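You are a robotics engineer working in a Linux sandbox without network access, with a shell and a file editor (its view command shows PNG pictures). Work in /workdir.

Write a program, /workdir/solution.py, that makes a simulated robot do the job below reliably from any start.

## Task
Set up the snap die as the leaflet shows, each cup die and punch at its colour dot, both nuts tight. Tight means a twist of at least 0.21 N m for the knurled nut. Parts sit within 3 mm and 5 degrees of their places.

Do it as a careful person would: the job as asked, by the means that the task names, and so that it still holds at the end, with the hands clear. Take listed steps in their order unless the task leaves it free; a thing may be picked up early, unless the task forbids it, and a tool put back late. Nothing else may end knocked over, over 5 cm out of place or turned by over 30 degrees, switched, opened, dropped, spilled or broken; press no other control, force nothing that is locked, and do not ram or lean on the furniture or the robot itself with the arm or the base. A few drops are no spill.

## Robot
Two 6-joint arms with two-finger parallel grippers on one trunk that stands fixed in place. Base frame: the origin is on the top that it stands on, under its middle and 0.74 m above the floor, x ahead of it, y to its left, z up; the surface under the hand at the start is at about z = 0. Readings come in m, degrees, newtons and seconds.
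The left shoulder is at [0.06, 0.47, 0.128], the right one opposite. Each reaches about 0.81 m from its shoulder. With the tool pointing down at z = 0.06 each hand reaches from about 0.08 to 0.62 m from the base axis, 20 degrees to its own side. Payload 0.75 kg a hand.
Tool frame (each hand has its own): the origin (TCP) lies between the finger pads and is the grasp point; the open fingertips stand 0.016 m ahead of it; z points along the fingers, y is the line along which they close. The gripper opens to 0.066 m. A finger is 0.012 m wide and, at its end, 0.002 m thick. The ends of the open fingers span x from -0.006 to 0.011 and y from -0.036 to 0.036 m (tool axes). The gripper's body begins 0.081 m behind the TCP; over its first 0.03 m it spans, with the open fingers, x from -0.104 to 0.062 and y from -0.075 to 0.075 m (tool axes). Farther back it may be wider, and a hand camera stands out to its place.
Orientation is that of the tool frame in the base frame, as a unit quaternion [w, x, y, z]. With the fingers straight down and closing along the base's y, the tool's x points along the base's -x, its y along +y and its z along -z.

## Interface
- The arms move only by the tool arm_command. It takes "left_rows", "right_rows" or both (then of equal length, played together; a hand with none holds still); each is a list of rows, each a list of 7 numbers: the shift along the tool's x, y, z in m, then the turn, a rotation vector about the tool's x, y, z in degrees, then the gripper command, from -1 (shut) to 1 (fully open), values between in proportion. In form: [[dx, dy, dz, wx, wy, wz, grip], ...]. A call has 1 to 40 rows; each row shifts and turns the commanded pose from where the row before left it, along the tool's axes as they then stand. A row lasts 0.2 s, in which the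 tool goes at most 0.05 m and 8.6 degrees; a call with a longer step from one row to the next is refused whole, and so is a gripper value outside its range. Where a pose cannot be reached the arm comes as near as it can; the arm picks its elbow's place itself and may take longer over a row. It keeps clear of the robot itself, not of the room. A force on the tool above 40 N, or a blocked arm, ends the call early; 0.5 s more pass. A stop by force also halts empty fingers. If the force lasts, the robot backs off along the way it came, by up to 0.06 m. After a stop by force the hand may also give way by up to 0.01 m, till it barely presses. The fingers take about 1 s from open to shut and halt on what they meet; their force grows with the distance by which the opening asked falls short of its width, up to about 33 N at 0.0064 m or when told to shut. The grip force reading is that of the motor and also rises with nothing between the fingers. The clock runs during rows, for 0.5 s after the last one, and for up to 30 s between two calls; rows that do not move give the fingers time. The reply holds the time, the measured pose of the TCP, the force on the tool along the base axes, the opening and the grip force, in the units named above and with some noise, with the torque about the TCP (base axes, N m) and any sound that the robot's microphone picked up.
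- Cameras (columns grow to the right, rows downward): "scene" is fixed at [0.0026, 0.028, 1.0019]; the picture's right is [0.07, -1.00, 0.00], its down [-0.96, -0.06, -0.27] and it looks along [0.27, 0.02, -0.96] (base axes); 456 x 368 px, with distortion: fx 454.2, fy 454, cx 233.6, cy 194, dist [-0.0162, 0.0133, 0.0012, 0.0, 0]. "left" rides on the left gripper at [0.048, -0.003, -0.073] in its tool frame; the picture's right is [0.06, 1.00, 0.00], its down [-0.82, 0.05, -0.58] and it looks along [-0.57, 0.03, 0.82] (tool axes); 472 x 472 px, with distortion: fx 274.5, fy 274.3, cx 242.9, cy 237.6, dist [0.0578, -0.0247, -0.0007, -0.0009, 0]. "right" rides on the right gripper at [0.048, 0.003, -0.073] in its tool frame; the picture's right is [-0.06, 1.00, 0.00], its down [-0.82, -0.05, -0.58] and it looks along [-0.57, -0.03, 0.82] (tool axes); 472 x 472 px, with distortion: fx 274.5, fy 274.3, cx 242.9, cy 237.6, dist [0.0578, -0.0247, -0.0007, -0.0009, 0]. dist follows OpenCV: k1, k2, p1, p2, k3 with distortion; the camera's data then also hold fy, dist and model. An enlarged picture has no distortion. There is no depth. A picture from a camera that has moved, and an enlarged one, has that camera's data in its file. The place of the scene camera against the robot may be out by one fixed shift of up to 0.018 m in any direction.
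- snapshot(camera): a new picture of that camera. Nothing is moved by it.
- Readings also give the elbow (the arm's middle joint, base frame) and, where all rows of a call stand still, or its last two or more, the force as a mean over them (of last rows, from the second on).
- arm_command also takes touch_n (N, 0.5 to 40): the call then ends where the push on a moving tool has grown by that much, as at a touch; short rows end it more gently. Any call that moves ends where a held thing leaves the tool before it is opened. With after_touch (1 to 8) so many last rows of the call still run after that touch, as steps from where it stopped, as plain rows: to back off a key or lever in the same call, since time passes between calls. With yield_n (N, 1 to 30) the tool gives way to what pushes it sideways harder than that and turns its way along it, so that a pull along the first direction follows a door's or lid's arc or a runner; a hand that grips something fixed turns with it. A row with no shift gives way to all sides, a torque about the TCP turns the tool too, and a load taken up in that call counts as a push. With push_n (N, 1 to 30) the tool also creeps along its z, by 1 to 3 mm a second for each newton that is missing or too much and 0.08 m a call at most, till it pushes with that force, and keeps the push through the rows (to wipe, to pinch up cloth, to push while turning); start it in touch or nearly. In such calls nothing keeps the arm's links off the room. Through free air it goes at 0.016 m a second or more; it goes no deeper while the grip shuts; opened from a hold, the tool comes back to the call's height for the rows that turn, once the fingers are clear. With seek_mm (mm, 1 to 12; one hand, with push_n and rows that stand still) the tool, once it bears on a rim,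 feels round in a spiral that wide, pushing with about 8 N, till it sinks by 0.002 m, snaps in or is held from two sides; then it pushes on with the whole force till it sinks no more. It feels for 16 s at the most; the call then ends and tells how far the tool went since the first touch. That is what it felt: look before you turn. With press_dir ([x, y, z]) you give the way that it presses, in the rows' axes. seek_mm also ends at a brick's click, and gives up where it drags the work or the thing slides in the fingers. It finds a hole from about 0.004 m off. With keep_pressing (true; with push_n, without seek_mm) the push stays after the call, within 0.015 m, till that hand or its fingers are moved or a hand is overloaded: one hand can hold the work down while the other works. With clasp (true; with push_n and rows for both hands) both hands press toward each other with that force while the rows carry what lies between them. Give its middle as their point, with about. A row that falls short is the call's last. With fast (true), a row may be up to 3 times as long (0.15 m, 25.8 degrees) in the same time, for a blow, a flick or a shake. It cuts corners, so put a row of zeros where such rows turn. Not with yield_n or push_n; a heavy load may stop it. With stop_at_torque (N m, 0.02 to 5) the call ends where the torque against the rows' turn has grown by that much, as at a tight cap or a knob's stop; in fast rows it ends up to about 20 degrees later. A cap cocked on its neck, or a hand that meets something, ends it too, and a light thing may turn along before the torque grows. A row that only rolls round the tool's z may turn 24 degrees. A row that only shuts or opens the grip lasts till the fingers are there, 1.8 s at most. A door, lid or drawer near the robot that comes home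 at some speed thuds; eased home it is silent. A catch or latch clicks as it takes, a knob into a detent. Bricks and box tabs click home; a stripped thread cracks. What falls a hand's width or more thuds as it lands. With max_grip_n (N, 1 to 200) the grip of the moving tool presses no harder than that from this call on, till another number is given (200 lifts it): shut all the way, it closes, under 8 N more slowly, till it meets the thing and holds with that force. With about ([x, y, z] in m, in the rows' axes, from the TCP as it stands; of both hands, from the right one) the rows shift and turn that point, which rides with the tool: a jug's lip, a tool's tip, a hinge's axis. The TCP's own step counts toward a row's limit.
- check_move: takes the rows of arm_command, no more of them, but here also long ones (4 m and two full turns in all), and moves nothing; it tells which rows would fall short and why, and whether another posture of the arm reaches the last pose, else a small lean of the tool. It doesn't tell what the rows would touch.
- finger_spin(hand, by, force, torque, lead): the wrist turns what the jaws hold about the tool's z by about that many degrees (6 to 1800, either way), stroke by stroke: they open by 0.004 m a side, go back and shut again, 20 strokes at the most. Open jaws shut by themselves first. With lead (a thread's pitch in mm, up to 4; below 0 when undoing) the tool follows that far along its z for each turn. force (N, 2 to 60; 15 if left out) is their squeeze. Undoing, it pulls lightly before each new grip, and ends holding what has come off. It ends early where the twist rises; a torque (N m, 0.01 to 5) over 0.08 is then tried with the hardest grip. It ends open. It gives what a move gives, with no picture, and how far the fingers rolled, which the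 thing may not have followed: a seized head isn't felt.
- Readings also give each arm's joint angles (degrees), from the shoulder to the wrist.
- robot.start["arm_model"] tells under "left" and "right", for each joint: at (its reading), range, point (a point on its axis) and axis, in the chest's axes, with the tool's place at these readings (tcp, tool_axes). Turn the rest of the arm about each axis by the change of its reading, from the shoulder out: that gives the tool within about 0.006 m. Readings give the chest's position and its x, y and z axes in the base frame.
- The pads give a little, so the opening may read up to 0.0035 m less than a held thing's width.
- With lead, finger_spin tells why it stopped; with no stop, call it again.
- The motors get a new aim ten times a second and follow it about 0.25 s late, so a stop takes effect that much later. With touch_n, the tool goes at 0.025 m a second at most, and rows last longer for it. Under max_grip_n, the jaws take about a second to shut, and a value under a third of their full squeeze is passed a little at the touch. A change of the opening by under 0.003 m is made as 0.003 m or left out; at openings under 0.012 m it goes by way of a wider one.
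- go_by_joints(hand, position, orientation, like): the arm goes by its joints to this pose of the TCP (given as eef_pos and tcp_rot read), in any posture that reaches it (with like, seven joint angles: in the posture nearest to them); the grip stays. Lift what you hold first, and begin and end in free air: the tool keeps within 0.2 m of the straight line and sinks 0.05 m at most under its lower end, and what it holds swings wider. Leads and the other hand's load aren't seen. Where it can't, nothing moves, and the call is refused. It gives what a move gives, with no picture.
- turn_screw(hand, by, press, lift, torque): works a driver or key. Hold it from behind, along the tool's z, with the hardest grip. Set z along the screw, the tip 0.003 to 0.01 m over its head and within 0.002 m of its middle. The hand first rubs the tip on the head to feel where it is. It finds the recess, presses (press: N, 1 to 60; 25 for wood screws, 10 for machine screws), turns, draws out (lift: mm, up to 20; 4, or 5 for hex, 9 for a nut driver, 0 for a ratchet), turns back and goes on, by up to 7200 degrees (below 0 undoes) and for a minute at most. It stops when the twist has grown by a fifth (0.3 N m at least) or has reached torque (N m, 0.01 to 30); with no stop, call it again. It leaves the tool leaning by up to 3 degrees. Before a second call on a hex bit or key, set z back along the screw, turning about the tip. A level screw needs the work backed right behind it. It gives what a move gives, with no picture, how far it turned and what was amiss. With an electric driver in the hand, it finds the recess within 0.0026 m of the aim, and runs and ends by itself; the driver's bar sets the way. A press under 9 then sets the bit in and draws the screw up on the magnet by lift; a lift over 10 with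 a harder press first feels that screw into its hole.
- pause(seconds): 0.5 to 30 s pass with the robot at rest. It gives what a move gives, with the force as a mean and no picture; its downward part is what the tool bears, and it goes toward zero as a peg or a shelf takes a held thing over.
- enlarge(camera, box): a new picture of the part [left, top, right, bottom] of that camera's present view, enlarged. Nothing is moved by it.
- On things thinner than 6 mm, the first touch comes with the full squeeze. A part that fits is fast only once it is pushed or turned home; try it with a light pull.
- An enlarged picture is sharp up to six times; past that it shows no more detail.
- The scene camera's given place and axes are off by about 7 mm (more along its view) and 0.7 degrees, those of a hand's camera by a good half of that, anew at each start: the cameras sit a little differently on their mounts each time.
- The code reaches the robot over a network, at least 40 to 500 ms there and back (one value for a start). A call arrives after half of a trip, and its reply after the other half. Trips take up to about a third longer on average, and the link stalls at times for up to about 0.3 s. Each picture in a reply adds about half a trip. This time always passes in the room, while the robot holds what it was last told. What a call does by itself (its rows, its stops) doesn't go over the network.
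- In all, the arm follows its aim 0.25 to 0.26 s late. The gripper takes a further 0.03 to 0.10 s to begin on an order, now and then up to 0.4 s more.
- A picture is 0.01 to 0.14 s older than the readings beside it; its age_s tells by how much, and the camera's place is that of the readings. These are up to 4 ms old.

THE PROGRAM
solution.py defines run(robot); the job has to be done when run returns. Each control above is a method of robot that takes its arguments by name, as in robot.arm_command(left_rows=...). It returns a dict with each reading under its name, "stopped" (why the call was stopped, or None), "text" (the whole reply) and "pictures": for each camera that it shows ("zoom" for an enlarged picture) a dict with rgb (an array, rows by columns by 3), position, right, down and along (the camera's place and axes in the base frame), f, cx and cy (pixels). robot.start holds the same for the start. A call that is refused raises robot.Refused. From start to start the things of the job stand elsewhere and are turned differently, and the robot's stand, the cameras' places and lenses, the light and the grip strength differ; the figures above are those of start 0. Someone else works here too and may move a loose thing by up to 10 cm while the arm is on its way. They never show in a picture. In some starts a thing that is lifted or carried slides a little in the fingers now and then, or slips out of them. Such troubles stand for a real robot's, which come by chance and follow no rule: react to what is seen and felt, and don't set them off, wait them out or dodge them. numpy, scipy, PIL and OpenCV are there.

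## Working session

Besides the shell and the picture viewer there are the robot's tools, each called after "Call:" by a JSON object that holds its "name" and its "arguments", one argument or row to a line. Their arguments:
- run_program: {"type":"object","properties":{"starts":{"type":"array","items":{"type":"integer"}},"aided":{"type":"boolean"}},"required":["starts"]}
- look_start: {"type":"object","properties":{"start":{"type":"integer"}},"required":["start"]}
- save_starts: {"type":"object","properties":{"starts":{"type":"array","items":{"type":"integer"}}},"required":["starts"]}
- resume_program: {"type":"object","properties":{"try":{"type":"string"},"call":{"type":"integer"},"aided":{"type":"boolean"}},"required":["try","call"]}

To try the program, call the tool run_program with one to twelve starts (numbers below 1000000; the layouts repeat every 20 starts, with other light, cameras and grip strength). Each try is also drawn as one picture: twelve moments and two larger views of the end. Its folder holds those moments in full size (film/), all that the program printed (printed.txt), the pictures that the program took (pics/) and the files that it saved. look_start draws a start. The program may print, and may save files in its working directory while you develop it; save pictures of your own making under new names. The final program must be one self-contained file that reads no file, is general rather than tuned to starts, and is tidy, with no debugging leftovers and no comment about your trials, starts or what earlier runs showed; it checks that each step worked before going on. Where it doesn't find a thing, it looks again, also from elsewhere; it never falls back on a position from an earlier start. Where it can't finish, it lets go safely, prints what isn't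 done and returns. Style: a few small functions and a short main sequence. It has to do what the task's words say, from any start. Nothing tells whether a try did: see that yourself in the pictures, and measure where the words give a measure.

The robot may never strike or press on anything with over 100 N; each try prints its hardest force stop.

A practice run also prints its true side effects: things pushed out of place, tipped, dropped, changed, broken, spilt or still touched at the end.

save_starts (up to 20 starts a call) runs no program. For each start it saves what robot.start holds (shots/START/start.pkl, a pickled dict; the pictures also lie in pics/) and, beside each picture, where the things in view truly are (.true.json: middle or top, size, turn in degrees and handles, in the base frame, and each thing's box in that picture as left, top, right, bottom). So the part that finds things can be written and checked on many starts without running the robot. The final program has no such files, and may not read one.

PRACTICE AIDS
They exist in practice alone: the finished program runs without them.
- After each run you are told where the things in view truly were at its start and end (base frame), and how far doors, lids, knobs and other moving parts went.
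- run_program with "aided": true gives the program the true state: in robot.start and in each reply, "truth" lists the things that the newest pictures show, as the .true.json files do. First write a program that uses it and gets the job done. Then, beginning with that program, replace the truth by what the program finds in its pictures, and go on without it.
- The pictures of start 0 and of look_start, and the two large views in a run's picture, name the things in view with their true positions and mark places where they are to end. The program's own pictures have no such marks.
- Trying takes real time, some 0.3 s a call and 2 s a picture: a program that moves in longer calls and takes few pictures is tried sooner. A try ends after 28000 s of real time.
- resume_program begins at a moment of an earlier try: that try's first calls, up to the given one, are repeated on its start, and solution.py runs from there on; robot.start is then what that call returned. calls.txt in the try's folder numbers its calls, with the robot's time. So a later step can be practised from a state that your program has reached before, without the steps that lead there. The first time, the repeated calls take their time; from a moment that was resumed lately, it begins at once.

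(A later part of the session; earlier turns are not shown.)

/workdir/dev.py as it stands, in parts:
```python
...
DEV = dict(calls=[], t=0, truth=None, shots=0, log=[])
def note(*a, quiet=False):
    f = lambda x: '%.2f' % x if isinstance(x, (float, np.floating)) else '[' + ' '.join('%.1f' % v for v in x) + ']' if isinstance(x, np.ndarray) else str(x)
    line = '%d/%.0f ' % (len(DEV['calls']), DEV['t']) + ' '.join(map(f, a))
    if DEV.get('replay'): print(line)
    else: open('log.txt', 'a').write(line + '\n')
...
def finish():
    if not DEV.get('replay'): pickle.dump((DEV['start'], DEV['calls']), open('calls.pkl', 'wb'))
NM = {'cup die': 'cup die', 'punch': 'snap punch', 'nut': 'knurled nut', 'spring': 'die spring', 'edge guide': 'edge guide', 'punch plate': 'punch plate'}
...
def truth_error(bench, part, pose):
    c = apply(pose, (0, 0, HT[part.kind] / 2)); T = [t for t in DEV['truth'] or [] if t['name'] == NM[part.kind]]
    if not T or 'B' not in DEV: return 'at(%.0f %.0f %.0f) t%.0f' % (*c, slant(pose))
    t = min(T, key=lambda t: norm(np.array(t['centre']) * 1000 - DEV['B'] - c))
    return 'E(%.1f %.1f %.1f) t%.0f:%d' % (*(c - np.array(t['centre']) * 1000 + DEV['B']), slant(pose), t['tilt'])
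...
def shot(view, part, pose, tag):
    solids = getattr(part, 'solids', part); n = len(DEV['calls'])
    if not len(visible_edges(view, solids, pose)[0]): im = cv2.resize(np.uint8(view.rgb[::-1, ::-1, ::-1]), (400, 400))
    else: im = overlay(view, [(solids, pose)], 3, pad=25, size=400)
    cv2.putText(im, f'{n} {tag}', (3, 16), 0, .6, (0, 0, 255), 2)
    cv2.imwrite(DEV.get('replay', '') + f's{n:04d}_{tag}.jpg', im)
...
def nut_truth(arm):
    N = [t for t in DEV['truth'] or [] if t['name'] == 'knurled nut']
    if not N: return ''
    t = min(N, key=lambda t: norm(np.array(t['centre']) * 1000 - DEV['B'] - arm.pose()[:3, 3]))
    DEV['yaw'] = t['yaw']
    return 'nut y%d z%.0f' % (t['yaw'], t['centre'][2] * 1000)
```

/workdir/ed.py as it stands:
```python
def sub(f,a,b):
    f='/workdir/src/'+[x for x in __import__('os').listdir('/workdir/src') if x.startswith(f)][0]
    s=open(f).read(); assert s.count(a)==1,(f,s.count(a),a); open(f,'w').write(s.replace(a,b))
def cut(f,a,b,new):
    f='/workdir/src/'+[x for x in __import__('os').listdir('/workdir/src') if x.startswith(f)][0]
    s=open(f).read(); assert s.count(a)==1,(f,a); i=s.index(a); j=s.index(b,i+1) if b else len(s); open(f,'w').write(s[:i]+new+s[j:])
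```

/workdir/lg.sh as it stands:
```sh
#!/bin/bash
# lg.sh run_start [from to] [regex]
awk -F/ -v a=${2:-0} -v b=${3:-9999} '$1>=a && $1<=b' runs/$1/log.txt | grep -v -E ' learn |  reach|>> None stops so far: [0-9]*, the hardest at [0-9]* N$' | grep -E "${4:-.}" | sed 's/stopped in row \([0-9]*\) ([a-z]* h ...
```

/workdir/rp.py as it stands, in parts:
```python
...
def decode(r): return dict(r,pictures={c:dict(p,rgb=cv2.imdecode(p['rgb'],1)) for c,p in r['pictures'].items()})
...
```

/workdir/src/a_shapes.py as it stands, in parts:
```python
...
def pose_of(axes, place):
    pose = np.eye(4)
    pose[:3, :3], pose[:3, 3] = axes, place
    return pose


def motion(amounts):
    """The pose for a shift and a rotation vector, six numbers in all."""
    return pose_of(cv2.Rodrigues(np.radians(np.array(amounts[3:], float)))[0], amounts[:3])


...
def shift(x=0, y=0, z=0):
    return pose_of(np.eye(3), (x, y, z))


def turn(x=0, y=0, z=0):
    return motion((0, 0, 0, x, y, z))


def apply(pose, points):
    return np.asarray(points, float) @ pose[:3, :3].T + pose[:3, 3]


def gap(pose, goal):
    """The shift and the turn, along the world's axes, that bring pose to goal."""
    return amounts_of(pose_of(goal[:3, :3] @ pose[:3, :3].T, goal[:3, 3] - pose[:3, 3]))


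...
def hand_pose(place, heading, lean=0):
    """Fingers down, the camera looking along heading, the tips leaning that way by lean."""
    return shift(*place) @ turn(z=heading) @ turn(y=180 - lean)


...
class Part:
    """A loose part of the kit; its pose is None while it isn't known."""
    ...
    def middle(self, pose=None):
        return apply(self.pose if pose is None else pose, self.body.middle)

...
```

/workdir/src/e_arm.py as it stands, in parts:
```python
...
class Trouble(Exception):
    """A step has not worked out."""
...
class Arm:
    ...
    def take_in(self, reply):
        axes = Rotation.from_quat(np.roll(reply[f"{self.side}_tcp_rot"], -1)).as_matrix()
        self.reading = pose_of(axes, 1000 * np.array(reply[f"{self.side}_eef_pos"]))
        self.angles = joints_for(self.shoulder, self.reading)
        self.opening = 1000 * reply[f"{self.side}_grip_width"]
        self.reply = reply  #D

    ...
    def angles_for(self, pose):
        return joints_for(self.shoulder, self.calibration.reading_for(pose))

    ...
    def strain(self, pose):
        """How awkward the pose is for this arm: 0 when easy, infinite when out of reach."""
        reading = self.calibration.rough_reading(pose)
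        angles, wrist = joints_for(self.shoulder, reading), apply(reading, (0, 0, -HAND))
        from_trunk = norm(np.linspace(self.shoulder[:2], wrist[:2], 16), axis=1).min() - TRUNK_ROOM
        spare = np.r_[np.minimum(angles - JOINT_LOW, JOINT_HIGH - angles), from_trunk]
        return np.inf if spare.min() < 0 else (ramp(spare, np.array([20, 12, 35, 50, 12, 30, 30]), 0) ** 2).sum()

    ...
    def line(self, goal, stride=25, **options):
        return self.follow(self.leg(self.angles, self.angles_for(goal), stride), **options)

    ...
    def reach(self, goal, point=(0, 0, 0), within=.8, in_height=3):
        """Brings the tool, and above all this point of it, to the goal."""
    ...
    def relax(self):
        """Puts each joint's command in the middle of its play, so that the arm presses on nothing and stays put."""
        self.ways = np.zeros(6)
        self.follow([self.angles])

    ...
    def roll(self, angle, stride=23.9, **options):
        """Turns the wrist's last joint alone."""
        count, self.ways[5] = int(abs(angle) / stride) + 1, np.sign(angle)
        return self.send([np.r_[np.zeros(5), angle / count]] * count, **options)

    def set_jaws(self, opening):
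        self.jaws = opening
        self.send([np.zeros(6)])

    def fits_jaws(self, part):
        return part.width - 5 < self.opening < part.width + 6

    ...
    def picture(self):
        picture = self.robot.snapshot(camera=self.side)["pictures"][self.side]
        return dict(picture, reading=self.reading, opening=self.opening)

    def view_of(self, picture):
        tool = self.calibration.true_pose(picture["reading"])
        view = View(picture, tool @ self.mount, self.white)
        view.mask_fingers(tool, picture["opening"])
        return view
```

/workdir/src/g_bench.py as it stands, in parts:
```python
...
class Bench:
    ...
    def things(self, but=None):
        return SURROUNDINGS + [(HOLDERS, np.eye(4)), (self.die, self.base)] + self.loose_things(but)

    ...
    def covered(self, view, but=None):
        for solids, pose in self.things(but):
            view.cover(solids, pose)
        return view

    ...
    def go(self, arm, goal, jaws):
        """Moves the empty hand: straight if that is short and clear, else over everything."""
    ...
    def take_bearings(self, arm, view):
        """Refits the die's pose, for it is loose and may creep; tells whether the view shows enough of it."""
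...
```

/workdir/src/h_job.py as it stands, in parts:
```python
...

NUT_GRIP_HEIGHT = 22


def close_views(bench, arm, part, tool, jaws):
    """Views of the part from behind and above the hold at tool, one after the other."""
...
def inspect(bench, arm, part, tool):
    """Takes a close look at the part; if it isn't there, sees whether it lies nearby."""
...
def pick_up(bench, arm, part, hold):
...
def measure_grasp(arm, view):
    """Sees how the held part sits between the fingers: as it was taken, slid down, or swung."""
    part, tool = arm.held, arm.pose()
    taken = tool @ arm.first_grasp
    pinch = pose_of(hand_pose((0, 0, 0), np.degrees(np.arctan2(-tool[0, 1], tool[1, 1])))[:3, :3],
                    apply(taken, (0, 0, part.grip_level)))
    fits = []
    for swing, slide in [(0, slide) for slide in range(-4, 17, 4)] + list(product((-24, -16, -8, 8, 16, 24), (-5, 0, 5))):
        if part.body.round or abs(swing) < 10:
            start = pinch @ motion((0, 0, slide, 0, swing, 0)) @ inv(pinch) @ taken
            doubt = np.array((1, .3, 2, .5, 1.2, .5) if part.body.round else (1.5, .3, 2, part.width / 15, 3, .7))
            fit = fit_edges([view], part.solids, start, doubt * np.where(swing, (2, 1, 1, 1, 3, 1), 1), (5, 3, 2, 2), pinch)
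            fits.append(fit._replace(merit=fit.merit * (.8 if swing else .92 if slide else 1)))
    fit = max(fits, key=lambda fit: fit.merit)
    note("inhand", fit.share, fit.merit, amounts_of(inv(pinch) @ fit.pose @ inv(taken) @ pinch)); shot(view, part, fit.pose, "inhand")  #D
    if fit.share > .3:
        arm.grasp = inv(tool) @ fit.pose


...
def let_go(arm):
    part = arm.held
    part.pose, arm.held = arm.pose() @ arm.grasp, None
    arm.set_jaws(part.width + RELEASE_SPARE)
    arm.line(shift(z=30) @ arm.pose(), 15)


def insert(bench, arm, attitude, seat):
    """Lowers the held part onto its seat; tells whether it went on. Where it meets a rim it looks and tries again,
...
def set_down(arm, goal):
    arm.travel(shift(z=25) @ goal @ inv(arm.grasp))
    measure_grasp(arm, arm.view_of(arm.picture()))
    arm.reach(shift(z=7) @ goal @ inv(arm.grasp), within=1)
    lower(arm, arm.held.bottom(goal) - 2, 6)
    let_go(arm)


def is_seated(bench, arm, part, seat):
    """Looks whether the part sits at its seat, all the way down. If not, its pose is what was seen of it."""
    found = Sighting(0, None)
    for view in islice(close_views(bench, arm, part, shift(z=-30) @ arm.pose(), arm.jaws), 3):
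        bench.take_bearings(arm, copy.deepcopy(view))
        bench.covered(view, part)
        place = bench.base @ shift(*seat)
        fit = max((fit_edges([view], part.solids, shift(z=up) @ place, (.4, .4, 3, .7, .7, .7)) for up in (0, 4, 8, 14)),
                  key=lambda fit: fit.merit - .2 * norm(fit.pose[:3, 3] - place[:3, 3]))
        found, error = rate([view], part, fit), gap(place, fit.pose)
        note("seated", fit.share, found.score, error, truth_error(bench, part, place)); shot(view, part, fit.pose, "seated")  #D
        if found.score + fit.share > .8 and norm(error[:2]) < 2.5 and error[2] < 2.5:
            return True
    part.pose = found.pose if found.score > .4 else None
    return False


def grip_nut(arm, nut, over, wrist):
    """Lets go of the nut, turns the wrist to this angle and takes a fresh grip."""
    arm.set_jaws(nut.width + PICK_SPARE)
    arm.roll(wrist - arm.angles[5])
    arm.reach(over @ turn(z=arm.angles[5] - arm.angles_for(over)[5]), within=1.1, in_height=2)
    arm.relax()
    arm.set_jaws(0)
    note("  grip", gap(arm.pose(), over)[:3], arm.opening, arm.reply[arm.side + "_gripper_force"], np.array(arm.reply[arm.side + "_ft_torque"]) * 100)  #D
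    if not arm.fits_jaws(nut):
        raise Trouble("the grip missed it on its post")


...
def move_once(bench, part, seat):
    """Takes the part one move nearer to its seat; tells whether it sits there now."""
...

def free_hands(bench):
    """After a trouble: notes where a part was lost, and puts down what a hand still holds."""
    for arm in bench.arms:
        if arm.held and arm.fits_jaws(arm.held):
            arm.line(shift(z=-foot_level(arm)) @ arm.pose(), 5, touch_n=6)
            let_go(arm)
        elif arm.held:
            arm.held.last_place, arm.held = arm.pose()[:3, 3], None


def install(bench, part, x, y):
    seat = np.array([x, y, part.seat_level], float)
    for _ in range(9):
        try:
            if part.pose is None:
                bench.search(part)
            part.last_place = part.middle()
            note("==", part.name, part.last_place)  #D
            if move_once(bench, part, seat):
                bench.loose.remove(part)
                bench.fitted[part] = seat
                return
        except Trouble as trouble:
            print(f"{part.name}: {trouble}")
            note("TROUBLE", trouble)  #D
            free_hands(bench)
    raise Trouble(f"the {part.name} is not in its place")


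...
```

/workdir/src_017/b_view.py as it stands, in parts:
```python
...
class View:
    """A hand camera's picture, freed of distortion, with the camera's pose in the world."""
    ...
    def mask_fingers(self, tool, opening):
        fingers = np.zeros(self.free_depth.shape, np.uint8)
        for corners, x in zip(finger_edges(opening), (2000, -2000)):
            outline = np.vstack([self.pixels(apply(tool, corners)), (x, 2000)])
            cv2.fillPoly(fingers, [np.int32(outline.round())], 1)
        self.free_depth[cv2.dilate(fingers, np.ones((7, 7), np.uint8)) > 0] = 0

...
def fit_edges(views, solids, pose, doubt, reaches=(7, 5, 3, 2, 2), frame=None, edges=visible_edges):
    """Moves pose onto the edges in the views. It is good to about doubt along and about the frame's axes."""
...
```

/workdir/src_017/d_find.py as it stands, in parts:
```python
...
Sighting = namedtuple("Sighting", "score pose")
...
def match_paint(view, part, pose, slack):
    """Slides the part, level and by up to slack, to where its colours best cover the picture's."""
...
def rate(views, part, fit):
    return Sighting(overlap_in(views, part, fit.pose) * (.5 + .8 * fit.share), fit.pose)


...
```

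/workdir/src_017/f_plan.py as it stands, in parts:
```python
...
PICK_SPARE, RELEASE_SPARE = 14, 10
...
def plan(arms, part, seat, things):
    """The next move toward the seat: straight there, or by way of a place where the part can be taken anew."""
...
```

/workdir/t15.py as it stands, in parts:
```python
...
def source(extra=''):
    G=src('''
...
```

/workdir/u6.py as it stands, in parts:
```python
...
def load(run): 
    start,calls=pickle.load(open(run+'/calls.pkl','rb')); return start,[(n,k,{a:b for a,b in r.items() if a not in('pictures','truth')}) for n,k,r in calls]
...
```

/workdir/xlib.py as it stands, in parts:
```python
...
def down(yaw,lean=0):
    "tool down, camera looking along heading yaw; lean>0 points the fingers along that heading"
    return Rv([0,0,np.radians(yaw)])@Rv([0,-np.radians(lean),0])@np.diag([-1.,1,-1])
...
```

```bash
cd /workdir; for s in 2 3 6 11; do echo "--- $s"; W=130 ./lg.sh 021_start$s 0 9999 'stroke| V |undo|TROUBLE|!!|lower' | head -36; done
```

```text
--- 2
59/205 lower True [-8.8 83.5 98.3] [-2.7 -5.9 -7.2]
71/235 stroke 300.60 None [-0.4 -0.5 0.9] 26.90 0.04 nut y118 z105
76/246 stroke 300.42 None [0.7 -0.7 -0.2] 26.90 0.02 nut y-173 z104
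81/258 stroke 300.67 None [1.1 -0.9 -1.1] 26.90 0.06 nut y-101 z103
88/274 stroke 299.27 None [1.4 -0.8 -0.5] 26.90 0.02 nut y-27 z102
93/286 stroke 300.53 None [2.5 -1.3 -1.3] 26.90 0.06 nut y43 z101
98/301 !! bolster [-2.0 2.0 1.0]
99/301 stroke 299.94 None [4.1 -1.5 0.3] 26.90 0.06 nut y115 z100
105/316 stroke 300.61 None [1.0 -0.7 -0.7] 26.90 0.03 nut y-173 z99
141/362 undo -0.19 nut y88 z99
147/376 V 22 0 3 0 T 0.40 nut y73 z99 [1.5 -0.1 0.1] [-2.3 -8.7 -0.1] 24.10 20.30
156/394 undo -0.06 nut y105 z99
163/406 V 22 0 23.90 0 T -0.03 nut y73 z99 [0.5 0 -0.7] [-3.6 -9.0 -0.8] 23.10 19.80
169/415 undo -0.21 nut y84 z99
174/430 !! bolster [0 0 0]
175/430 V 25 0 3 0 T -0.01 nut y71 z99 [0.5 -0.4 -1.1] [-10.8 -13.9 -1.1] 0.00 14.60
184/448 undo -0.06 nut y117 z99
192/467 V 19 0 3 0 T 0.03 nut y79 z99 [0.9 -0.2 0.1] [-8.7 -12.0 0.2] 17.80 20.20
198/477 undo -0.05 nut y134 z99
204/491 V 19 2.50 3 0 T 0.32 nut y74 z99 [1.3 0.4 0.2] [-7.4 -6.5 0.2] 25.20 20.40
211/505 undo -0.03 nut y129 z99
217/519 V 22 2.50 3 0 T 0.39 nut y71 z99 [1.9 0.1 -0.8] [-7.2 -6.9 -0.8] 23.40 20.10
226/537 undo -0.07 nut y72 z99
226/539 !! bolster [4.0 0 -2.0]
234/555 !! bolster [6.0 -2.0 -3.0]
235/555 V 19 0 23.90 0 T 0.00 nut y69 z99 [-0.4 -1.6 -0.9] [-2.6 -10.2 -1.6] 0.00 15.50
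245/574 TROUBLE the grip missed it on its post
254/593 TROUBLE it slipped out of the fingers
269/635 TROUBLE it slipped out of the fingers
283/673 TROUBLE it slipped out of the fingers
297/716 TROUBLE it slipped out of the fingers
311/757 TROUBLE it slipped out of the fingers
325/797 TROUBLE it slipped out of the fingers
339/835 TROUBLE it slipped out of the fingers
353/878 TROUBLE it slipped out of the fingers
--- 3
58/185 lower False [-8.8 85.7 99.1] [1.2 -0.5 9.3]
69/210 stroke 299.77 None [0.2 -0.1 -1.6] 27.70 0.06 nut y18 z109
74/221 stroke 299.67 None [-0.9 0.3 -1.9] 27.00 0.04 nut y74 z106
80/234 stroke 300.50 None [-1.4 0.5 0.1] 27.00 0.03 nut y145 z105
86/247 stroke 300.03 None [0 -0.6 0.7] 28.10 0.07 nut y-154 z104
91/258 stroke 300.07 None [-0.5 0 -1.4] 27.40 0.04 nut y-94 z103
97/270 stroke 300.13 None [0.1 -0.2 0.1] 27.00 0.04 nut y-32 z102
102/280 stroke 300.32 None [-0.7 0.6 -1.3] 27.00 0.06 nut y37 z101
185/371 undo 0.00 nut y-172 z100
194/393 V 22 0 3 0 T 0.05 nut y107 z100 [-0.1 0 -0.3] [0.7 0.1 -0.4] 27.00 21.10
201/404 undo -0.06 nut y166 z100
210/420 V 22 0 23.90 0 T 0.02 nut y78 z99 [0.3 0.1 -2.2] [0.7 0.2 -2.1] 27.00 21.20
217/432 undo -0.04 nut y138 z100
223/445 V 25 0 3 0 T 0.05 nut y54 z99 [0.2 0.2 -2.3] [0.8 0.4 -2.1] 28.10 20.90
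229/454 undo -0.05 nut y113 z100
235/468 V 19 0 3 0 T 0.03 nut y30 z99 [0.3 -0.2 0.8] [0.6 0 0.9] 27.70 20.80
240/474 undo -0.04 nut y89 z99
246/488 V 19 2.50 3 0 T 0.07 nut y2 z99 [0.3 0 0.5] [1.2 2.3 0.5] 27.00 20.50
252/497 undo -0.03 nut y61 z99
261/518 V 22 2.50 3 0 T 0.06 nut y-25 z99 [-1.1 0.6 -1.2] [1.9 3.7 -1.2] 27.70 20.80
268/530 undo -0.07 nut y36 z99
274/538 V 19 0 23.90 0 T 0.15 nut y-36 z99 [0.3 0.1 -1.5] [0.3 -0.2 -1.5] 27.00 20.50
280/547 undo -0.06 nut y23 z99
288/562 V 19 0 12 0 T 0.20 nut y-51 z99 [-0.8 0.1 -0.6] [0.9 1.3 -0.7] 28.40 21.10
296/576 undo -0.05 nut y6 z99
305/597 V 19 0 3 4 T 0.25 nut y-54 z99 [-0.7 0.3 -0.6] [0.9 0.4 -0.9] 28.10 20.50
313/612 undo -0.04 nut y5 z99
322/633 V 19 0 3 -4 T 0.24 nut y-54 z99 [-1.3 0.6 -3.3] [1.1 2.4 -3.6] 28.10 21.00
--- 6
56/175 lower True [-7.8 84.4 98.4] [-0.8 -4.5 -5.0]
68/202 stroke 299.84 None [-0.2 -0.1 0.4] 27.70 0.00 nut y26 z105
73/213 stroke 299.80 None [0.2 -0.1 -0.4] 26.50 0.04 nut y79 z104
78/223 stroke 299.80 None [2.1 -1.5 -1.2] 26.90 0.05 nut y149 z103
83/233 stroke 300.57 None [1.8 -0.9 -1.5] 26.90 0.05 nut y-140 z102
88/246 !! bolster [-1.0 2.0 1.0]
89/246 stroke 299.72 None [3.1 -2.3 0.8] 26.90 0.05 nut y-67 z101
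95/259 stroke 299.44 None [0.9 -0.6 1.5] 26.90 0.05 nut y5 z100
100/270 stroke 299.71 None [2.4 -1.4 0.6] 26.90 0.07 nut y77 z99
112/286 !! bolster [-3.0 3.0 2.0]
135/309 undo -0.03 nut y7 z99
140/320 V 22 0 3 0 T -0.14 nut y-29 z99 [2.1 -0.2 0.6] [-2.8 -7.6 0.2] 24.60 33.10
146/329 undo 0.00 nut y31 z99
152/337 V 22 0 23.90 0 T -0.02 nut y-29 z99 [2.6 0 0.1] [-2.0 -7.2 0.6] 25.70 32.40
158/346 undo -0.04 nut y5 z99
165/364 !! bolster [0 1.0 0]
166/364 V 25 0 3 0 T -0.02 nut y-30 z99 [0.6 0.4 -0.3] [-9.4 -14.8 -0.9] 0.00 25.50
174/378 undo -0.03 nut y25 z99
183/398 V 19 0 3 0 T 0.22 nut y-31 z99 [4.2 -1.2 -2.0] [-8.1 -11.4 -2.3] 17.50 33.00
191/412 undo -0.02 nut y24 z99
199/434 !! bolster [1.0 -1.0 -1.0]
200/434 V 19 2.50 3 0 T -0.02 nut y-30 z99 [2.0 0 0.1] [-12.6 -15.3 1.1] 0.00 23.70
210/451 TROUBLE the grip missed it on its post
219/467 TROUBLE it slipped out of the fingers
233/499 TROUBLE it slipped out of the fingers
246/532 !! bolster [-1.0 -1.0 1.0]
247/532 TROUBLE it slipped out of the fingers
262/566 TROUBLE it slipped out of the fingers
277/600 TROUBLE it slipped out of the fingers
291/634 TROUBLE the fingers met something
299/650 !! bolster [-3.0 0 2.0]
300/650 TROUBLE it slipped out of the fingers
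316/688 TROUBLE it slipped out of the fingers
--- 11
58/180 lower False [-8.3 86.1 99.3] [2.6 -0.5 6.4]
74/217 stroke 299.78 None [0.4 -0.6 0.1] 26.90 0.00 nut y-62 z106
79/226 stroke 300.22 None [-0.2 -0.1 -2.2] 26.90 0.00 nut y5 z105
85/239 stroke 299.61 None [0.1 0 -1.7] 28.10 0.06 nut y67 z104
93/257 stroke 299.96 None [-1.0 0.1 0] 27.70 0.01 nut y125 z103
98/266 stroke 300.45 None [0 0 -0.5] 26.90 -0.01 nut y-173 z101
104/278 stroke 299.38 None [0.6 -0.1 -0.2] 26.90 0.05 nut y-102 z100
109/288 stroke 300.24 None [-0.1 0.3 -1.8] 27.70 0.01 nut y-39 z99
148/330 undo -0.06 nut y-110 z99
154/343 V 22 0 3 0 T 0.29 nut y-173 z99 [0.4 0 0.4] [0.1 -1.3 0.4] 26.90 22.70
162/356 undo -0.05 nut y-136 z99
170/369 V 22 0 23.90 0 T 0.32 nut y180 z99 [0.6 -0.1 0.3] [-1.3 -5.9 0.8] 26.50 22.80
177/380 undo -0.04 nut y-136 z99
183/393 V 25 0 3 0 T 0.35 nut y180 z99 [1.1 -0.4 -1.1] [-1.3 -5.0 -1.2] 26.50 23.00
190/404 undo -0.03 nut y-138 z99
198/422 V 19 0 3 0 T 0.16 nut y180 z99 [0.5 -0.2 -0.6] [-1.4 -4.3 -0.6] 26.90 22.50
204/431 undo -0.05 nut y-136 z99
213/451 V 19 2.50 3 0 T 0.09 nut y180 z99 [0.3 -0.1 -0.7] [-0.8 -2.1 -1.1] 26.90 23.10
219/460 undo -0.01 nut y-136 z99
228/480 V 22 2.50 3 0 T 0.32 nut y180 z99 [0.2 0.2 -1.3] [-1.7 -4.6 -1.7] 26.50 22.90
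234/489 undo -0.05 nut y-138 z99
243/504 V 19 0 23.90 0 T 0.13 nut y180 z99 [0.3 0.1 -0.1] [-1.5 -3.5 0.1] 26.90 22.70
249/513 undo -0.02 nut y-137 z99
255/521 V 19 0 12 0 T 0.26 nut y180 z99 [1.0 -0.2 1.1] [-1.8 -5.4 0.7] 26.50 22.80
261/530 undo -0.06 nut y-137 z99
269/547 V 19 0 3 4 T 0.28 nut y180 z99 [0.5 -0.1 -0.5] [-2.0 -5.7 -0.5] 26.50 23.00
276/558 undo -0.06 nut y-136 z99
282/571 V 19 0 3 -4 T 0.10 nut y180 z99 [-0.1 0.3 -2.1] [-1.6 -2.9 -1.8] 26.90 23.40
```

```bash
cd /workdir && for s in 2 3 6 11; do echo "--- $s"; grep ' x ' runs/021_start$s/log.txt | awk '{printf "%.0f:%s:%s ", $3,$4,$6}'; echo; done
```

```text
--- 2
-77:0.06:y125 -74:0.08:y122 -71:0.09:y119 -68:0.09:y116 -65:0.08:y113 -62:0.07:y111 -59:0.08:y108 -56:0.07:y105 -53:0.06:y102 -50:0.09:y99 -48:0.14:y96 -44:0.14:y94 -42:0.20:y91 -39:0.22:y89 -36:0.22:y87 -33:0.29:y84 -30:0.33:y81 -27:0.34:y79 -24:0.31:y77 -21:0.26:y77 -18:0.26:y77 -15:0.21:y77 -11:0.19:y77 -9:0.13:y77 -6:0.11:y77 
--- 3
-76:0.05:y-29 -73:0.06:y-32 -70:0.04:y-35 -67:0.02:y-38 -64:0.06:y-41 -61:0.04:y-44 -58:0.09:y-47 -55:0.05:y-50 -52:0.02:y-53 -49:0.03:y-56 -46:0.03:y-58 -43:0.05:y-61 -40:0.10:y-64 -37:0.05:y-67 -34:0.04:y-70 -31:0.06:y-73 -28:0.08:y-76 -25:0.03:y-79 -22:0.04:y-82 -19:0.02:y-85 -16:0.02:y-88 -13:0.06:y-90 -10:0.02:y-93 -7:0.02:y-96 -4:0.04:y-99 -1:0.02:y-102 1:0.10:y-105 5:0.04:y-108 7:0.05:y-111 10:0.05:y-114 14:0.07:y-117 16:0.06:y-120 20:0.05:y-123 23:0.02:y-126 26:0.10:y-129 29:0.02:y-132 32:0.04:y-134 34:0.02:y-137 37:0.02:y-140 41:0.06:y-143 44:0.06:y-146 47:0.04:y-149 49:0.03:y-152 53:0.02:y-155 56:0.01:y-158 58:0.06:y-161 61:0.05:y-164 65:0.05:y-167 68:0.03:y-170 70:0.07:y-172 73:0.08:y-175 77:0.05:y-179 79:0.03:y179 82:0.11:y176 86:0.02:y173 89:0.04:y170 91:0.04:y167 95:0.08:y164 97:0.07:y161 101:0.05:y158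 104:0.05:y155 107:0.03:y152 110:0.08:y149 112:0.08:y146 116:0.06:y143 119:0.01:y140 122:0.04:y137 125:0.06:y135 128:0.06:y132 130:0.04:y129 
--- 6
-77:0.10:y14 -74:0.03:y12 -71:0.08:y9 -68:0.09:y6 -65:0.05:y3 -62:0.09:y0 -59:0.10:y-3 -56:0.11:y-6 -53:0.14:y-8 -50:0.18:y-11 -48:0.20:y-13 -45:0.28:y-16 -42:0.31:y-18 -39:0.31:y-21 -36:0.33:y-24 -33:0.35:y-26 -30:0.35:y-29 -27:0.45:y-29 -24:0.38:y-29 -21:0.30:y-29 -18:0.30:y-29 -15:0.25:y-29 -12:0.20:y-29 
--- 11
-76:0.04:y-112 -73:0.02:y-115 -71:0.03:y-117 -67:0.04:y-121 -64:0.02:y-124 -61:0.06:y-127 -58:0.03:y-130 -55:-0.03:y-133 -52:0.03:y-136 -50:0.06:y-139 -47:0.05:y-142 -43:0.03:y-145 -41:0.00:y-148 -38:0.03:y-151 -35:0.06:y-154 -32:0.12:y-156 -29:0.17:y-160 -26:0.19:y-162 -23:0.21:y-165 -20:0.23:y-168 -17:0.24:y-169 -14:0.17:y-169 -11:0.12:y-169 -8:0.10:y-169 -5:0.04:y-169 -1:0.04:y-169 1:0.23:y-169 
```

```bash
cd /workdir && python - <<'E'
from ed import *
sub('e','''        self.opening = 1000 * reply[f"{self.side}_grip_width"]
''','''        self.opening, self.twist = 1000 * reply[f"{self.side}_grip_width"], reply[f"{self.side}_ft_torque"][2]
''')
sub('h','NUT_GRIP_HEIGHT = 22','''NUT_GRIP_HEIGHT = 22
# Twists as the wrist reads them, with about 0.05 N m of its own friction: what will do, and what is aimed at.
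TIGHT_ENOUGH, FULLY_TIGHT = .29, .36''')
cut('h','def grip_nut','def free_hands','''def grip_nut(arm, nut, over, wrist, aside=0):
    """Turns the open hand to this wrist angle and takes a fresh grip on the nut. The jaws centre the hand on it,
    which corrects over, the pose above its post."""
    arm.set_jaws(nut.width + PICK_SPARE)
    arm.roll(wrist - arm.angles[5])
    goal = over @ turn(z=arm.angles[5] - arm.angles_for(over)[5]) @ shift(x=-aside)
    arm.reach(goal, within=1.1, in_height=2)
    arm.relax()
    arm.set_jaws(0)
    note("  grip", gap(arm.pose(), goal)[:3], arm.opening, arm.reply[arm.side + "_gripper_force"], arm.twist, nut_truth(arm))  #D
    if not arm.fits_jaws(nut):
        raise Trouble("the grip missed it on its post")
    over[:2, 3] += .6 * goal[:2, 1] * apply(inv(goal), arm.pose()[:3, 3])[1]


def runs_freely(arm, nut, over):
    """Gives the nut one long stroke; tells whether it went all the way without the twist rising."""
    grip_nut(arm, nut, over, -150)
    free = arm.roll(300, stop_at_torque=.12)
    note("stroke", arm.angles[5] + 150, free, gap(arm.pose(), over)[:3], arm.opening, arm.twist, nut_truth(arm))  #D
    return free


def twists_tight(arm, nut, over, wrist):
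    """Twists the nut a few degrees at a time; tells whether the twist got high enough."""
    grip_nut(arm, nut, over, wrist, aside=2)
    twists = [0]
    while len(twists) < 14 and max(twists) < FULLY_TIGHT and not TIGHT_ENOUGH < max(twists) > twists[-1] + .06:
        arm.roll(3)
        twists.append(arm.twist)
    note("twist", np.array(twists) * 100, gap(arm.pose(), over)[:3], nut_truth(arm))  #D
    return max(twists) > TIGHT_ENOUGH


def tighten(bench, nut, seat):
    """Runs the nut down and twists it till it has proved tight in two grips; returns the arm that did it."""
    def pose_for(arm):
        pose = bench.base @ hand_pose(np.add(seat, (0, 0, NUT_GRIP_HEIGHT)), 0)
        return pose @ turn(z=-arm.angles_for(pose)[5])

    arm = min(bench.arms, key=lambda arm: arm.strain(pose_for(arm)))
    bench.go(arm, shift(z=25) @ pose_for(arm), nut.width + PICK_SPARE)
    bench.take_bearings(arm, arm.view_of(arm.picture()))
    over, proofs = pose_for(arm), 0
    arm.reach(over, within=1.1, in_height=2)
    try:
        for count in range(18):
            if proofs or not runs_freely(arm, nut, over):
                proofs += twists_tight(arm, nut, over, (-60, 20)[count % 2])
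            if proofs == 2:
                return arm
        raise Trouble("it did not get tight")
    finally:
        arm.set_jaws(nut.width + PICK_SPARE)
        arm.line(shift(z=30) @ arm.pose(), 15)


def carry(bench, part, seat):
    """Takes the part one move nearer to its seat; returns the arm that has put it on, if one has."""
    move = plan(bench.arms, part, bench.base @ shift(*seat), bench.things(part))
    if not move.arm:
        raise Trouble("there is no way to take it and bring it to its place")
    arm = move.arm
    note("move", arm.side, move.to_seat, move.cost, move.pick.tool[:3, 3], move.pick.tool[2, :3], move.place.tool[:3, 3], move.place.tool[2, :3])  #D
    goal = pose_of((move.place.tool @ inv(move.pick.tool) @ move.pick.pose)[:3, :3], move.place.pose[:3, 3])
    pick_up(bench, arm, part, move.pick)
    if not move.to_seat:
        return set_down(arm, goal)
    if not insert(bench, arm, inv(bench.base) @ goal, seat):
        set_down(arm, move.pick.pose)
        raise Trouble("it did not go in")
    let_go(arm)
    return arm


def attempt(bench, part, seat):
    """Looks at the part and does the next thing that it needs; tells whether it sits right now."""
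    move = plan(bench.arms, part, bench.base @ shift(*seat), bench.things(part))
    arm = move.arm or bench.arms[int(part.middle()[1] < 0)]
    inspect(bench, arm, part, move.pick.tool if move.arm else hand_pose(part.middle() + (0, 0, 20), -60 * arm.sign))
    if not sits_at(part, part.pose, bench.base @ shift(*seat), 3.5, 12 if part.kind == "nut" else 2.5):
        arm = carry(bench, part, seat)
    if arm and part.kind == "nut":
        arm = tighten(bench, part, seat)
    if arm and not is_seated(bench, arm, part, seat):
        raise Trouble("it does not sit right")
    return arm is not None


''')
sub('h','if move_once(bench, part, seat):','if attempt(bench, part, seat):')
cut('h','def is_seated','def grip_nut','''def sits_at(part, pose, place, across, up):
    """Whether the part at pose is that near to its place, either way round."""
    ends = np.outer((1, -1), (0, 0, 6) if part.body.round else (0, .7 * part.body.half[1], 0)) + part.body.middle
    seen, meant = apply(pose, ends), apply(place, ends)
    errors = [seen - meant] + [seen - meant[::-1]] * (part.kind not in ("cup die", "punch", "nut"))
    return any(norm(error[:, :2], axis=1).max() < across and abs(error[:, 2]).max() < up for error in errors)


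def is_seated(bench, arm, part, seat):
    """Looks whether the part sits at its seat, all the way down. If not, its pose is what was seen of it."""
    found, above = Sighting(0, None), pose_of(arm.pose()[:3, :3], apply(bench.base, seat + (0, 0, part.grip_level + 12)))
    for view in islice(close_views(bench, arm, part, above, arm.jaws), 3):
        bench.take_bearings(arm, copy.deepcopy(view))
        bench.covered(view, part)
        place = bench.base @ shift(*seat)
        fit = max((fit_edges([view], part.solids, shift(z=up) @ place, (.4, .4, 3, .7, .7, .7)) for up in (0, 4, 8, 14)),
                  key=lambda fit: fit.merit - .2 * norm(fit.pose[:3, 3] - place[:3, 3]))
        found = rate([view], part, fit)
        note("seated", fit.share, found.score, gap(place, fit.pose), truth_error(bench, part, place)); shot(view, part, fit.pose, "seated")  #D
        if found.score + fit.share > .8 and sits_at(part, fit.pose, place, 2.5, 3):
            return True
    part.pose = found.pose if found.score > .4 else None
    return False


''')
E
grep -h ' seated ' runs/017_*/log.txt | awk '{print $3,$4,$5,$6,$7,$8,$9,$10,$11,$12,$13,$14}' | tr -d '[]' | awk '{ if ($5<-1.5 || $5>1.5 || $1+$2<1.05) print}' | head -40; grep -h ' seated ' runs/017_*/log.txt | wc -l
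```

```text
0.68 0.77 0.6 0.0 2.5 -0.2 0.8 -0.0 E(-0.1 0.7 -0.5) t0:0
0.61 0.68 0.7 -0.6 2.0 0.5 1.3 0.0 E(-0.5 0.4 -1.3) t0:6
0.14 0.12 -0.0 -0.1 1.4 0.1 -0.0 0.0 E(25.5 -21.6 13.7) t0:90
0.22 0.18 -0.1 -0.0 -1.1 0.1 0.0 -0.0 E(25.8 -21.9 12.1) t0:90
0.19 0.07 0.0 -0.1 10.8 -0.0 -0.1 0.0 E(25.8 -21.9 12.1) t0:90
0.14 0.19 0.1 0.1 -1.0 0.1 -0.0 -0.0 E(-13.6 -30.4 12.4) t0:90
0.16 0.06 -0.6 -0.1 14.2 0.2 -1.3 -0.0 E(-13.4 -29.4 14.5) t0:90
0.14 0.18 -0.0 0.1 -0.8 -0.0 0.0 0.0 E(-13.6 -29.2 12.3) t0:90
0.66 0.59 -0.5 -0.0 -2.4 -2.0 -0.4 -0.0 E(0.2 0.7 4.1) t0:3
0.70 0.82 -0.3 0.3 2.0 -1.0 -0.7 -0.0 E(0.3 0.8 -1.4) t0:3
0.68 0.79 -0.1 0.0 -4.3 -0.3 -0.2 -0.0 E(0.3 1.7 3.1) t0:3
0.46 0.62 0.5 -0.4 5.0 0.6 0.7 0.0 E(-1.9 3.0 -1.6) t0:0
0.53 0.07 0.3 -2.1 5.2 1.2 0.1 -0.0 E(-1.9 3.0 -1.6) t0:0
0.40 0.52 0.5 -0.1 5.4 0.1 0.3 -0.0 E(0.4 5.1 0.8) t0:0
0.52 0.74 -0.0 0.2 2.7 0.1 -0.3 0.0 E(0.4 -1.3 -0.3) t0:0
0.80 0.67 -0.4 -0.2 -3.1 -2.1 -0.4 -0.1 E(0.3 0.7 4.7) t0:3
0.66 0.77 -0.1 0.2 -2.8 -0.6 -0.3 -0.0 E(-0.0 0.9 1.9) t0:3
0.67 0.80 -0.0 0.1 -4.0 -0.5 -0.0 -0.0 E(-0.1 0.9 3.3) t0:3
0.67 0.22 -0.0 0.2 0.4 -0.2 -0.3 0.0 E(-0.7 0.3 0.2) t0:0
60
```

```bash
cd /workdir && cat > mkih.py <<'E'
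# dumps in-hand cases from a run by replaying it with the source it was run with
import sys,glob,pickle,os,cv2,copy,rp
src,run=sys.argv[1:3]
G={}; exec(compile(''.join(open(f).read() for f in sorted(glob.glob(src+'/*.py')))+open('dev.py').read(),'old','exec'),G)
st,calls=pickle.load(open('runs/'+run+'/calls.pkl','rb'))
G['DEV']['replay']='/workdir/v/r/'; G['note']=lambda *a,**k:None; G['shot']=lambda *a,**k:None
cases=[]; old=G['measure_grasp']
def mg(arm,view):
    T=[t for t in G['DEV']['truth'] if t['name']==G['NM'][arm.held.kind]]
    c=dict(run=run,call=len(G['DEV']['calls']),kind=arm.held.kind,colour=arm.held.colour,tool=arm.pose(),first=arm.first_grasp,opening=arm.opening,pic=calls[len(G['DEV']['calls'])-1][2]['pictures'][arm.side],camera=view.camera,white=view.white,truth=T,B=G['DEV']['B'])
    old(arm,view); c['old']=arm.grasp; cases.append(c)
G['measure_grasp']=mg
class R:
    Refused=type('Refused',(Exception,),{}); start=st; i=0
    def __getattr__(s,name):
        def call(**k):
            if s.i>=len(calls): raise rp.End()
            n,kk,r=calls[s.i]
            if n!=name or set(k)!=set(kk): print('diverged at',s.i,n,name); raise rp.End()
            s.i+=1; return rp.decode(r)
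        return call
try: G['run'](R())
except rp.End: pass
pickle.dump(cases,open(f'v/ih_{run}.pkl','wb')); print(run,len(cases),len(calls))
E
mkdir -p v/r; (for s in 0 2 3; do timeout 500 python mkih.py src_017 017_start$s; done) & (for s in 5 6 11; do timeout 500 python mkih.py src_017 017_start$s; done); wait
```

```text
diverged at 88 arm_command arm_command
017_start0 4 598
diverged at 66 arm_command arm_command
017_start5 2 260
diverged at 69 arm_command arm_command
017_start6 2 455
diverged at 140 snapshot arm_command
017_start2 11 518
diverged at 105 snapshot arm_command
017_start3 7 508
yellow cup die: it is not where it was
yellow cup die: it slipped out of the fingers
diverged at 124 snapshot arm_command
017_start11 9 167
```

```bash
cd /workdir && python - <<'E'
from ed import *
cut('h','    fits = []\n    for swing, slide','    fit = max(fits, key','''    fits = []
    for swing, slide in [(0, slide) for slide in range(-6, 17, 3)] + list(product((-24, -16, -8, 8, 16, 24), (-5, 0, 5))):
        if part.body.round or abs(swing) < 10:
            start = pinch @ motion((0, 0, slide, 0, swing, 0)) @ inv(pinch) @ taken
            doubt = np.array((1, .3, 1.2, .5, 1.2, .5) if part.body.round else (1.5, .3, 2, part.width / 15, 3, .7))
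            fit = fit_edges([view], part.solids, start, doubt * np.where(swing, (2, 1, 1, 1, 3, 1), 1), (5, 3, 2, 2), pinch)
            overlap = match_paint(view, part, fit.pose, 0).overlap if part.body.round else 1
            fits.append(fit._replace(merit=fit.merit * overlap ** 2 * (.8 if swing else .9 if slide else 1)))
''')
sub('h','''    if fit.share > .3:
        arm.grasp''','''    keep_case(arm, view)  #D
    if fit.share > .3:
        arm.grasp''')
open('dev.py','a').write('''def keep_case(arm, view):
    if DEV.get('replay') or not DEV['truth']: return
    T = [t for t in DEV['truth'] if t['name'] == NM[arm.held.kind]]
    DEV.setdefault('cases', []).append(dict(call=len(DEV['calls']), kind=arm.held.kind, colour=arm.held.colour, tool=arm.pose(), first=arm.first_grasp, opening=arm.opening, side=arm.side, camera=view.camera, white=view.white, truth=T, B=DEV['B']))
''')
s=open('dev.py').read()
s=s.replace("pickle.dump((DEV['start'], DEV['calls']), open('calls.pkl', 'wb'))","pickle.dump((DEV['start'], DEV['calls']), open('calls.pkl', 'wb')); pickle.dump(DEV.get('cases', []), open('cases.pkl', 'wb'))")
open('dev.py','w').write(s)
E
cat > t22.py <<'E'
import sys,glob,pickle,rp,numpy as np,cv2
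G=rp.source(); globals().update(G); DEV['replay']='/workdir/v/r/'; G['note']=lambda *a,**k:None; G['shot']=lambda *a,**k:None
def cases(pat):
    for f in sorted(glob.glob(pat)):
        C=pickle.load(open(f,'rb'))
        if 'cases.pkl' in f:
            calls=pickle.load(open(f.replace('cases','calls'),'rb'))[1]
            for c in C: c['run']=f.split('/')[1]; c['pic']=calls[c['call']-1][2]['pictures'][c['side']]
        yield from C
def setup(c):
    class A:
        held=Part(c['kind'],c['colour']); first_grasp=grasp=c['first']
        def pose(s): return c['tool']
    v=View(dict(c['pic'],rgb=cv2.imdecode(c['pic']['rgb'],1)),c['camera'],c['white']); v.mask_fingers(c['tool'],c['opening'])
    DEV['truth'],DEV['B']=c['truth'],c['B']; return A(),v
if __name__=='__main__':
  for c in cases(sys.argv[1]):
    a,v=setup(c); t0=time.time(); measure_grasp(a,v)
    print(c['run'],c['call'],c['kind'][:6],'first',truth_error(None,a.held,c['tool']@c['first']),'old',truth_error(None,a.held,c['tool']@c['old']) if 'old' in c else '','new',truth_error(None,a.held,c['tool']@a.grasp),'%.1f'%(time.time()-t0))
E
python t22.py 'v/ih_017*' | sed 's/017_start//'
```

```text
0 53 cup di first E(0.1 -0.6 0.5) t0:1 old E(0.1 -0.6 0.1) t1:1 new E(0.1 -0.6 0.2) t1:1 0.1
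0 56 cup di first E(0.6 0.1 0.2) t0:1 old E(0.6 0.1 -0.1) t0:1 new E(0.6 0.2 -0.0) t0:1 0.1
0 74 cup di first E(0.1 0.5 0.4) t0:0 old E(0.1 0.9 2.8) t0:0 new E(0.1 0.8 2.4) t0:0 0.1
0 77 cup di first E(0.4 0.5 -0.1) t0:0 old E(0.5 1.3 2.5) t1:0 new E(0.4 1.0 1.8) t0:0 0.1
11 53 cup di first E(-0.9 -0.4 -0.1) t1:2 old E(-0.7 -0.6 0.3) t2:2 new E(-0.7 -0.7 0.2) t2:2 0.1
11 57 cup di first E(-0.5 -0.3 -0.7) t1:1 old E(-0.7 0.2 0.8) t1:1 new E(-0.5 -0.1 0.4) t0:1 0.1
11 62 cup di first E(-0.2 -0.7 -0.6) t0:0 old E(-0.4 -0.2 0.9) t0:0 new E(-0.3 -0.5 0.6) t0:0 0.1
11 78 cup di first E(-0.3 0.3 0.8) t0:1 old E(-0.2 0.2 1.2) t1:1 new E(-0.2 0.2 1.1) t1:1 0.1
11 81 cup di first E(0.2 -0.8 2.9) t0:0 old E(0.3 -0.8 3.4) t0:0 new E(0.3 -0.8 3.3) t0:0 0.1
11 86 cup di first E(-0.3 -0.5 0.5) t1:0 old E(-0.3 -0.5 1.0) t0:0 new E(-0.3 -0.5 0.9) t0:0 0.1
11 88 cup di first E(0.1 0.2 0.6) t1:0 old E(0.1 0.2 1.1) t0:0 new E(0.1 0.2 1.1) t0:0 0.1
11 110 cup di first E(-3.4 -0.0 -1.1) t1:1 old E(-3.1 -0.2 -0.7) t5:1 new E(-3.0 -0.1 -0.7) t5:1 0.1
11 115 cup di first E(-2.5 0.3 -1.5) t4:4 old E(-2.2 0.2 -1.0) t0:4 new E(-2.2 0.2 -1.0) t0:4 0.1
2 53 cup di first E(0.3 -1.3 2.0) t1:1 old E(0.3 -1.3 1.7) t1:1 new E(0.3 -1.3 1.8) t1:1 0.1
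2 55 cup di first E(0.2 -1.2 1.9) t1:1 old E(0.1 -1.1 1.8) t0:1 new E(0.1 -1.1 1.8) t0:1 0.1
2 72 cup di first E(0.2 -0.4 6.2) t0:0 old E(0.2 -0.2 2.2) t0:0 new E(0.1 0.0 2.6) t0:0 0.1
2 74 cup di first E(-0.0 -0.5 6.5) t0:0 old E(-0.1 -0.0 2.9) t0:0 new E(-0.1 0.1 3.1) t0:0 0.1
2 90 cup di first E(0.0 -1.0 0.7) t0:0 old E(0.3 -1.1 1.5) t0:0 new E(0.3 -1.2 1.4) t0:0 0.1
2 92 cup di first E(-0.5 -1.3 0.1) t0:0 old E(-0.3 -1.4 1.0) t0:0 new E(-0.3 -1.5 0.9) t0:0 0.1
2 108 edge g first E(0.1 -1.6 1.6) t1:1 old E(0.2 -1.6 0.7) t1:1 new E(0.2 -1.6 0.7) t1:1 0.1
2 112 edge g first E(0.0 -1.3 0.7) t0:1 old E(0.0 -1.4 -0.5) t0:1 new E(0.0 -1.4 -0.5) t0:1 0.1
2 128 spring first E(-0.3 1.1 0.3) t0:1 old E(-0.0 -0.2 5.7) t26:1 new E(-0.3 1.0 1.1) t1:1 0.1
2 133 spring first E(-0.8 0.2 0.9) t26:30 old E(-1.0 0.3 4.6) t26:30 new E(-1.0 0.2 4.2) t26:30 0.1
2 137 spring first E(-0.3 0.8 0.6) t0:4 old E(0.0 -0.1 0.9) t25:4 new E(-0.5 1.0 1.8) t2:4 0.1
3 53 cup di first E(0.0 -0.3 -1.7) t1:1 old E(-0.0 -0.1 -0.6) t1:1 new E(0.1 -0.3 -0.9) t1:1 0.1
3 58 cup di first E(-0.1 0.2 -1.8) t0:0 old E(-0.1 0.3 -0.8) t0:0 new E(-0.1 0.2 -1.0) t0:0 0.1
3 60 cup di first E(0.3 -0.2 -0.7) t1:0 old E(0.2 0.0 0.5) t0:0 new E(0.3 -0.1 0.3) t0:0 0.1
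3 76 cup di first E(0.3 0.4 -1.0) t0:0 old E(0.5 0.3 -0.2) t1:0 new E(0.5 0.3 -0.3) t1:0 0.1
3 78 cup di first E(-0.0 0.5 -1.5) t0:0 old E(0.1 0.5 -0.7) t0:0 new E(0.1 0.5 -0.8) t0:0 0.1
3 94 cup di first E(-0.5 0.0 -1.7) t0:1 old E(0.1 -0.5 -1.0) t0:1 new E(0.2 -0.6 -1.1) t0:1 0.1
3 96 cup di first E(0.0 0.4 -1.9) t0:1 old E(0.3 0.2 -0.7) t0:1 new E(0.4 0.0 -1.0) t0:1 0.1
5 53 cup di first E(0.2 0.2 0.4) t0:1 old E(0.4 -0.2 0.2) t1:1 new E(0.4 -0.2 0.2) t1:1 0.1
5 55 cup di first E(0.2 0.2 -0.1) t1:0 old E(0.2 0.4 0.9) t1:0 new E(0.3 0.2 0.6) t0:0 0.1
6 54 cup di first E(-0.1 -0.8 -0.9) t0:1 old E(-0.3 -0.6 -0.3) t1:1 new E(-0.3 -0.6 -0.4) t1:1 0.1
6 58 cup di first E(0.1 -0.9 0.2) t0:0 old E(-0.1 -0.6 0.7) t0:0 new E(-0.1 -0.7 0.6) t0:0 0.1
```

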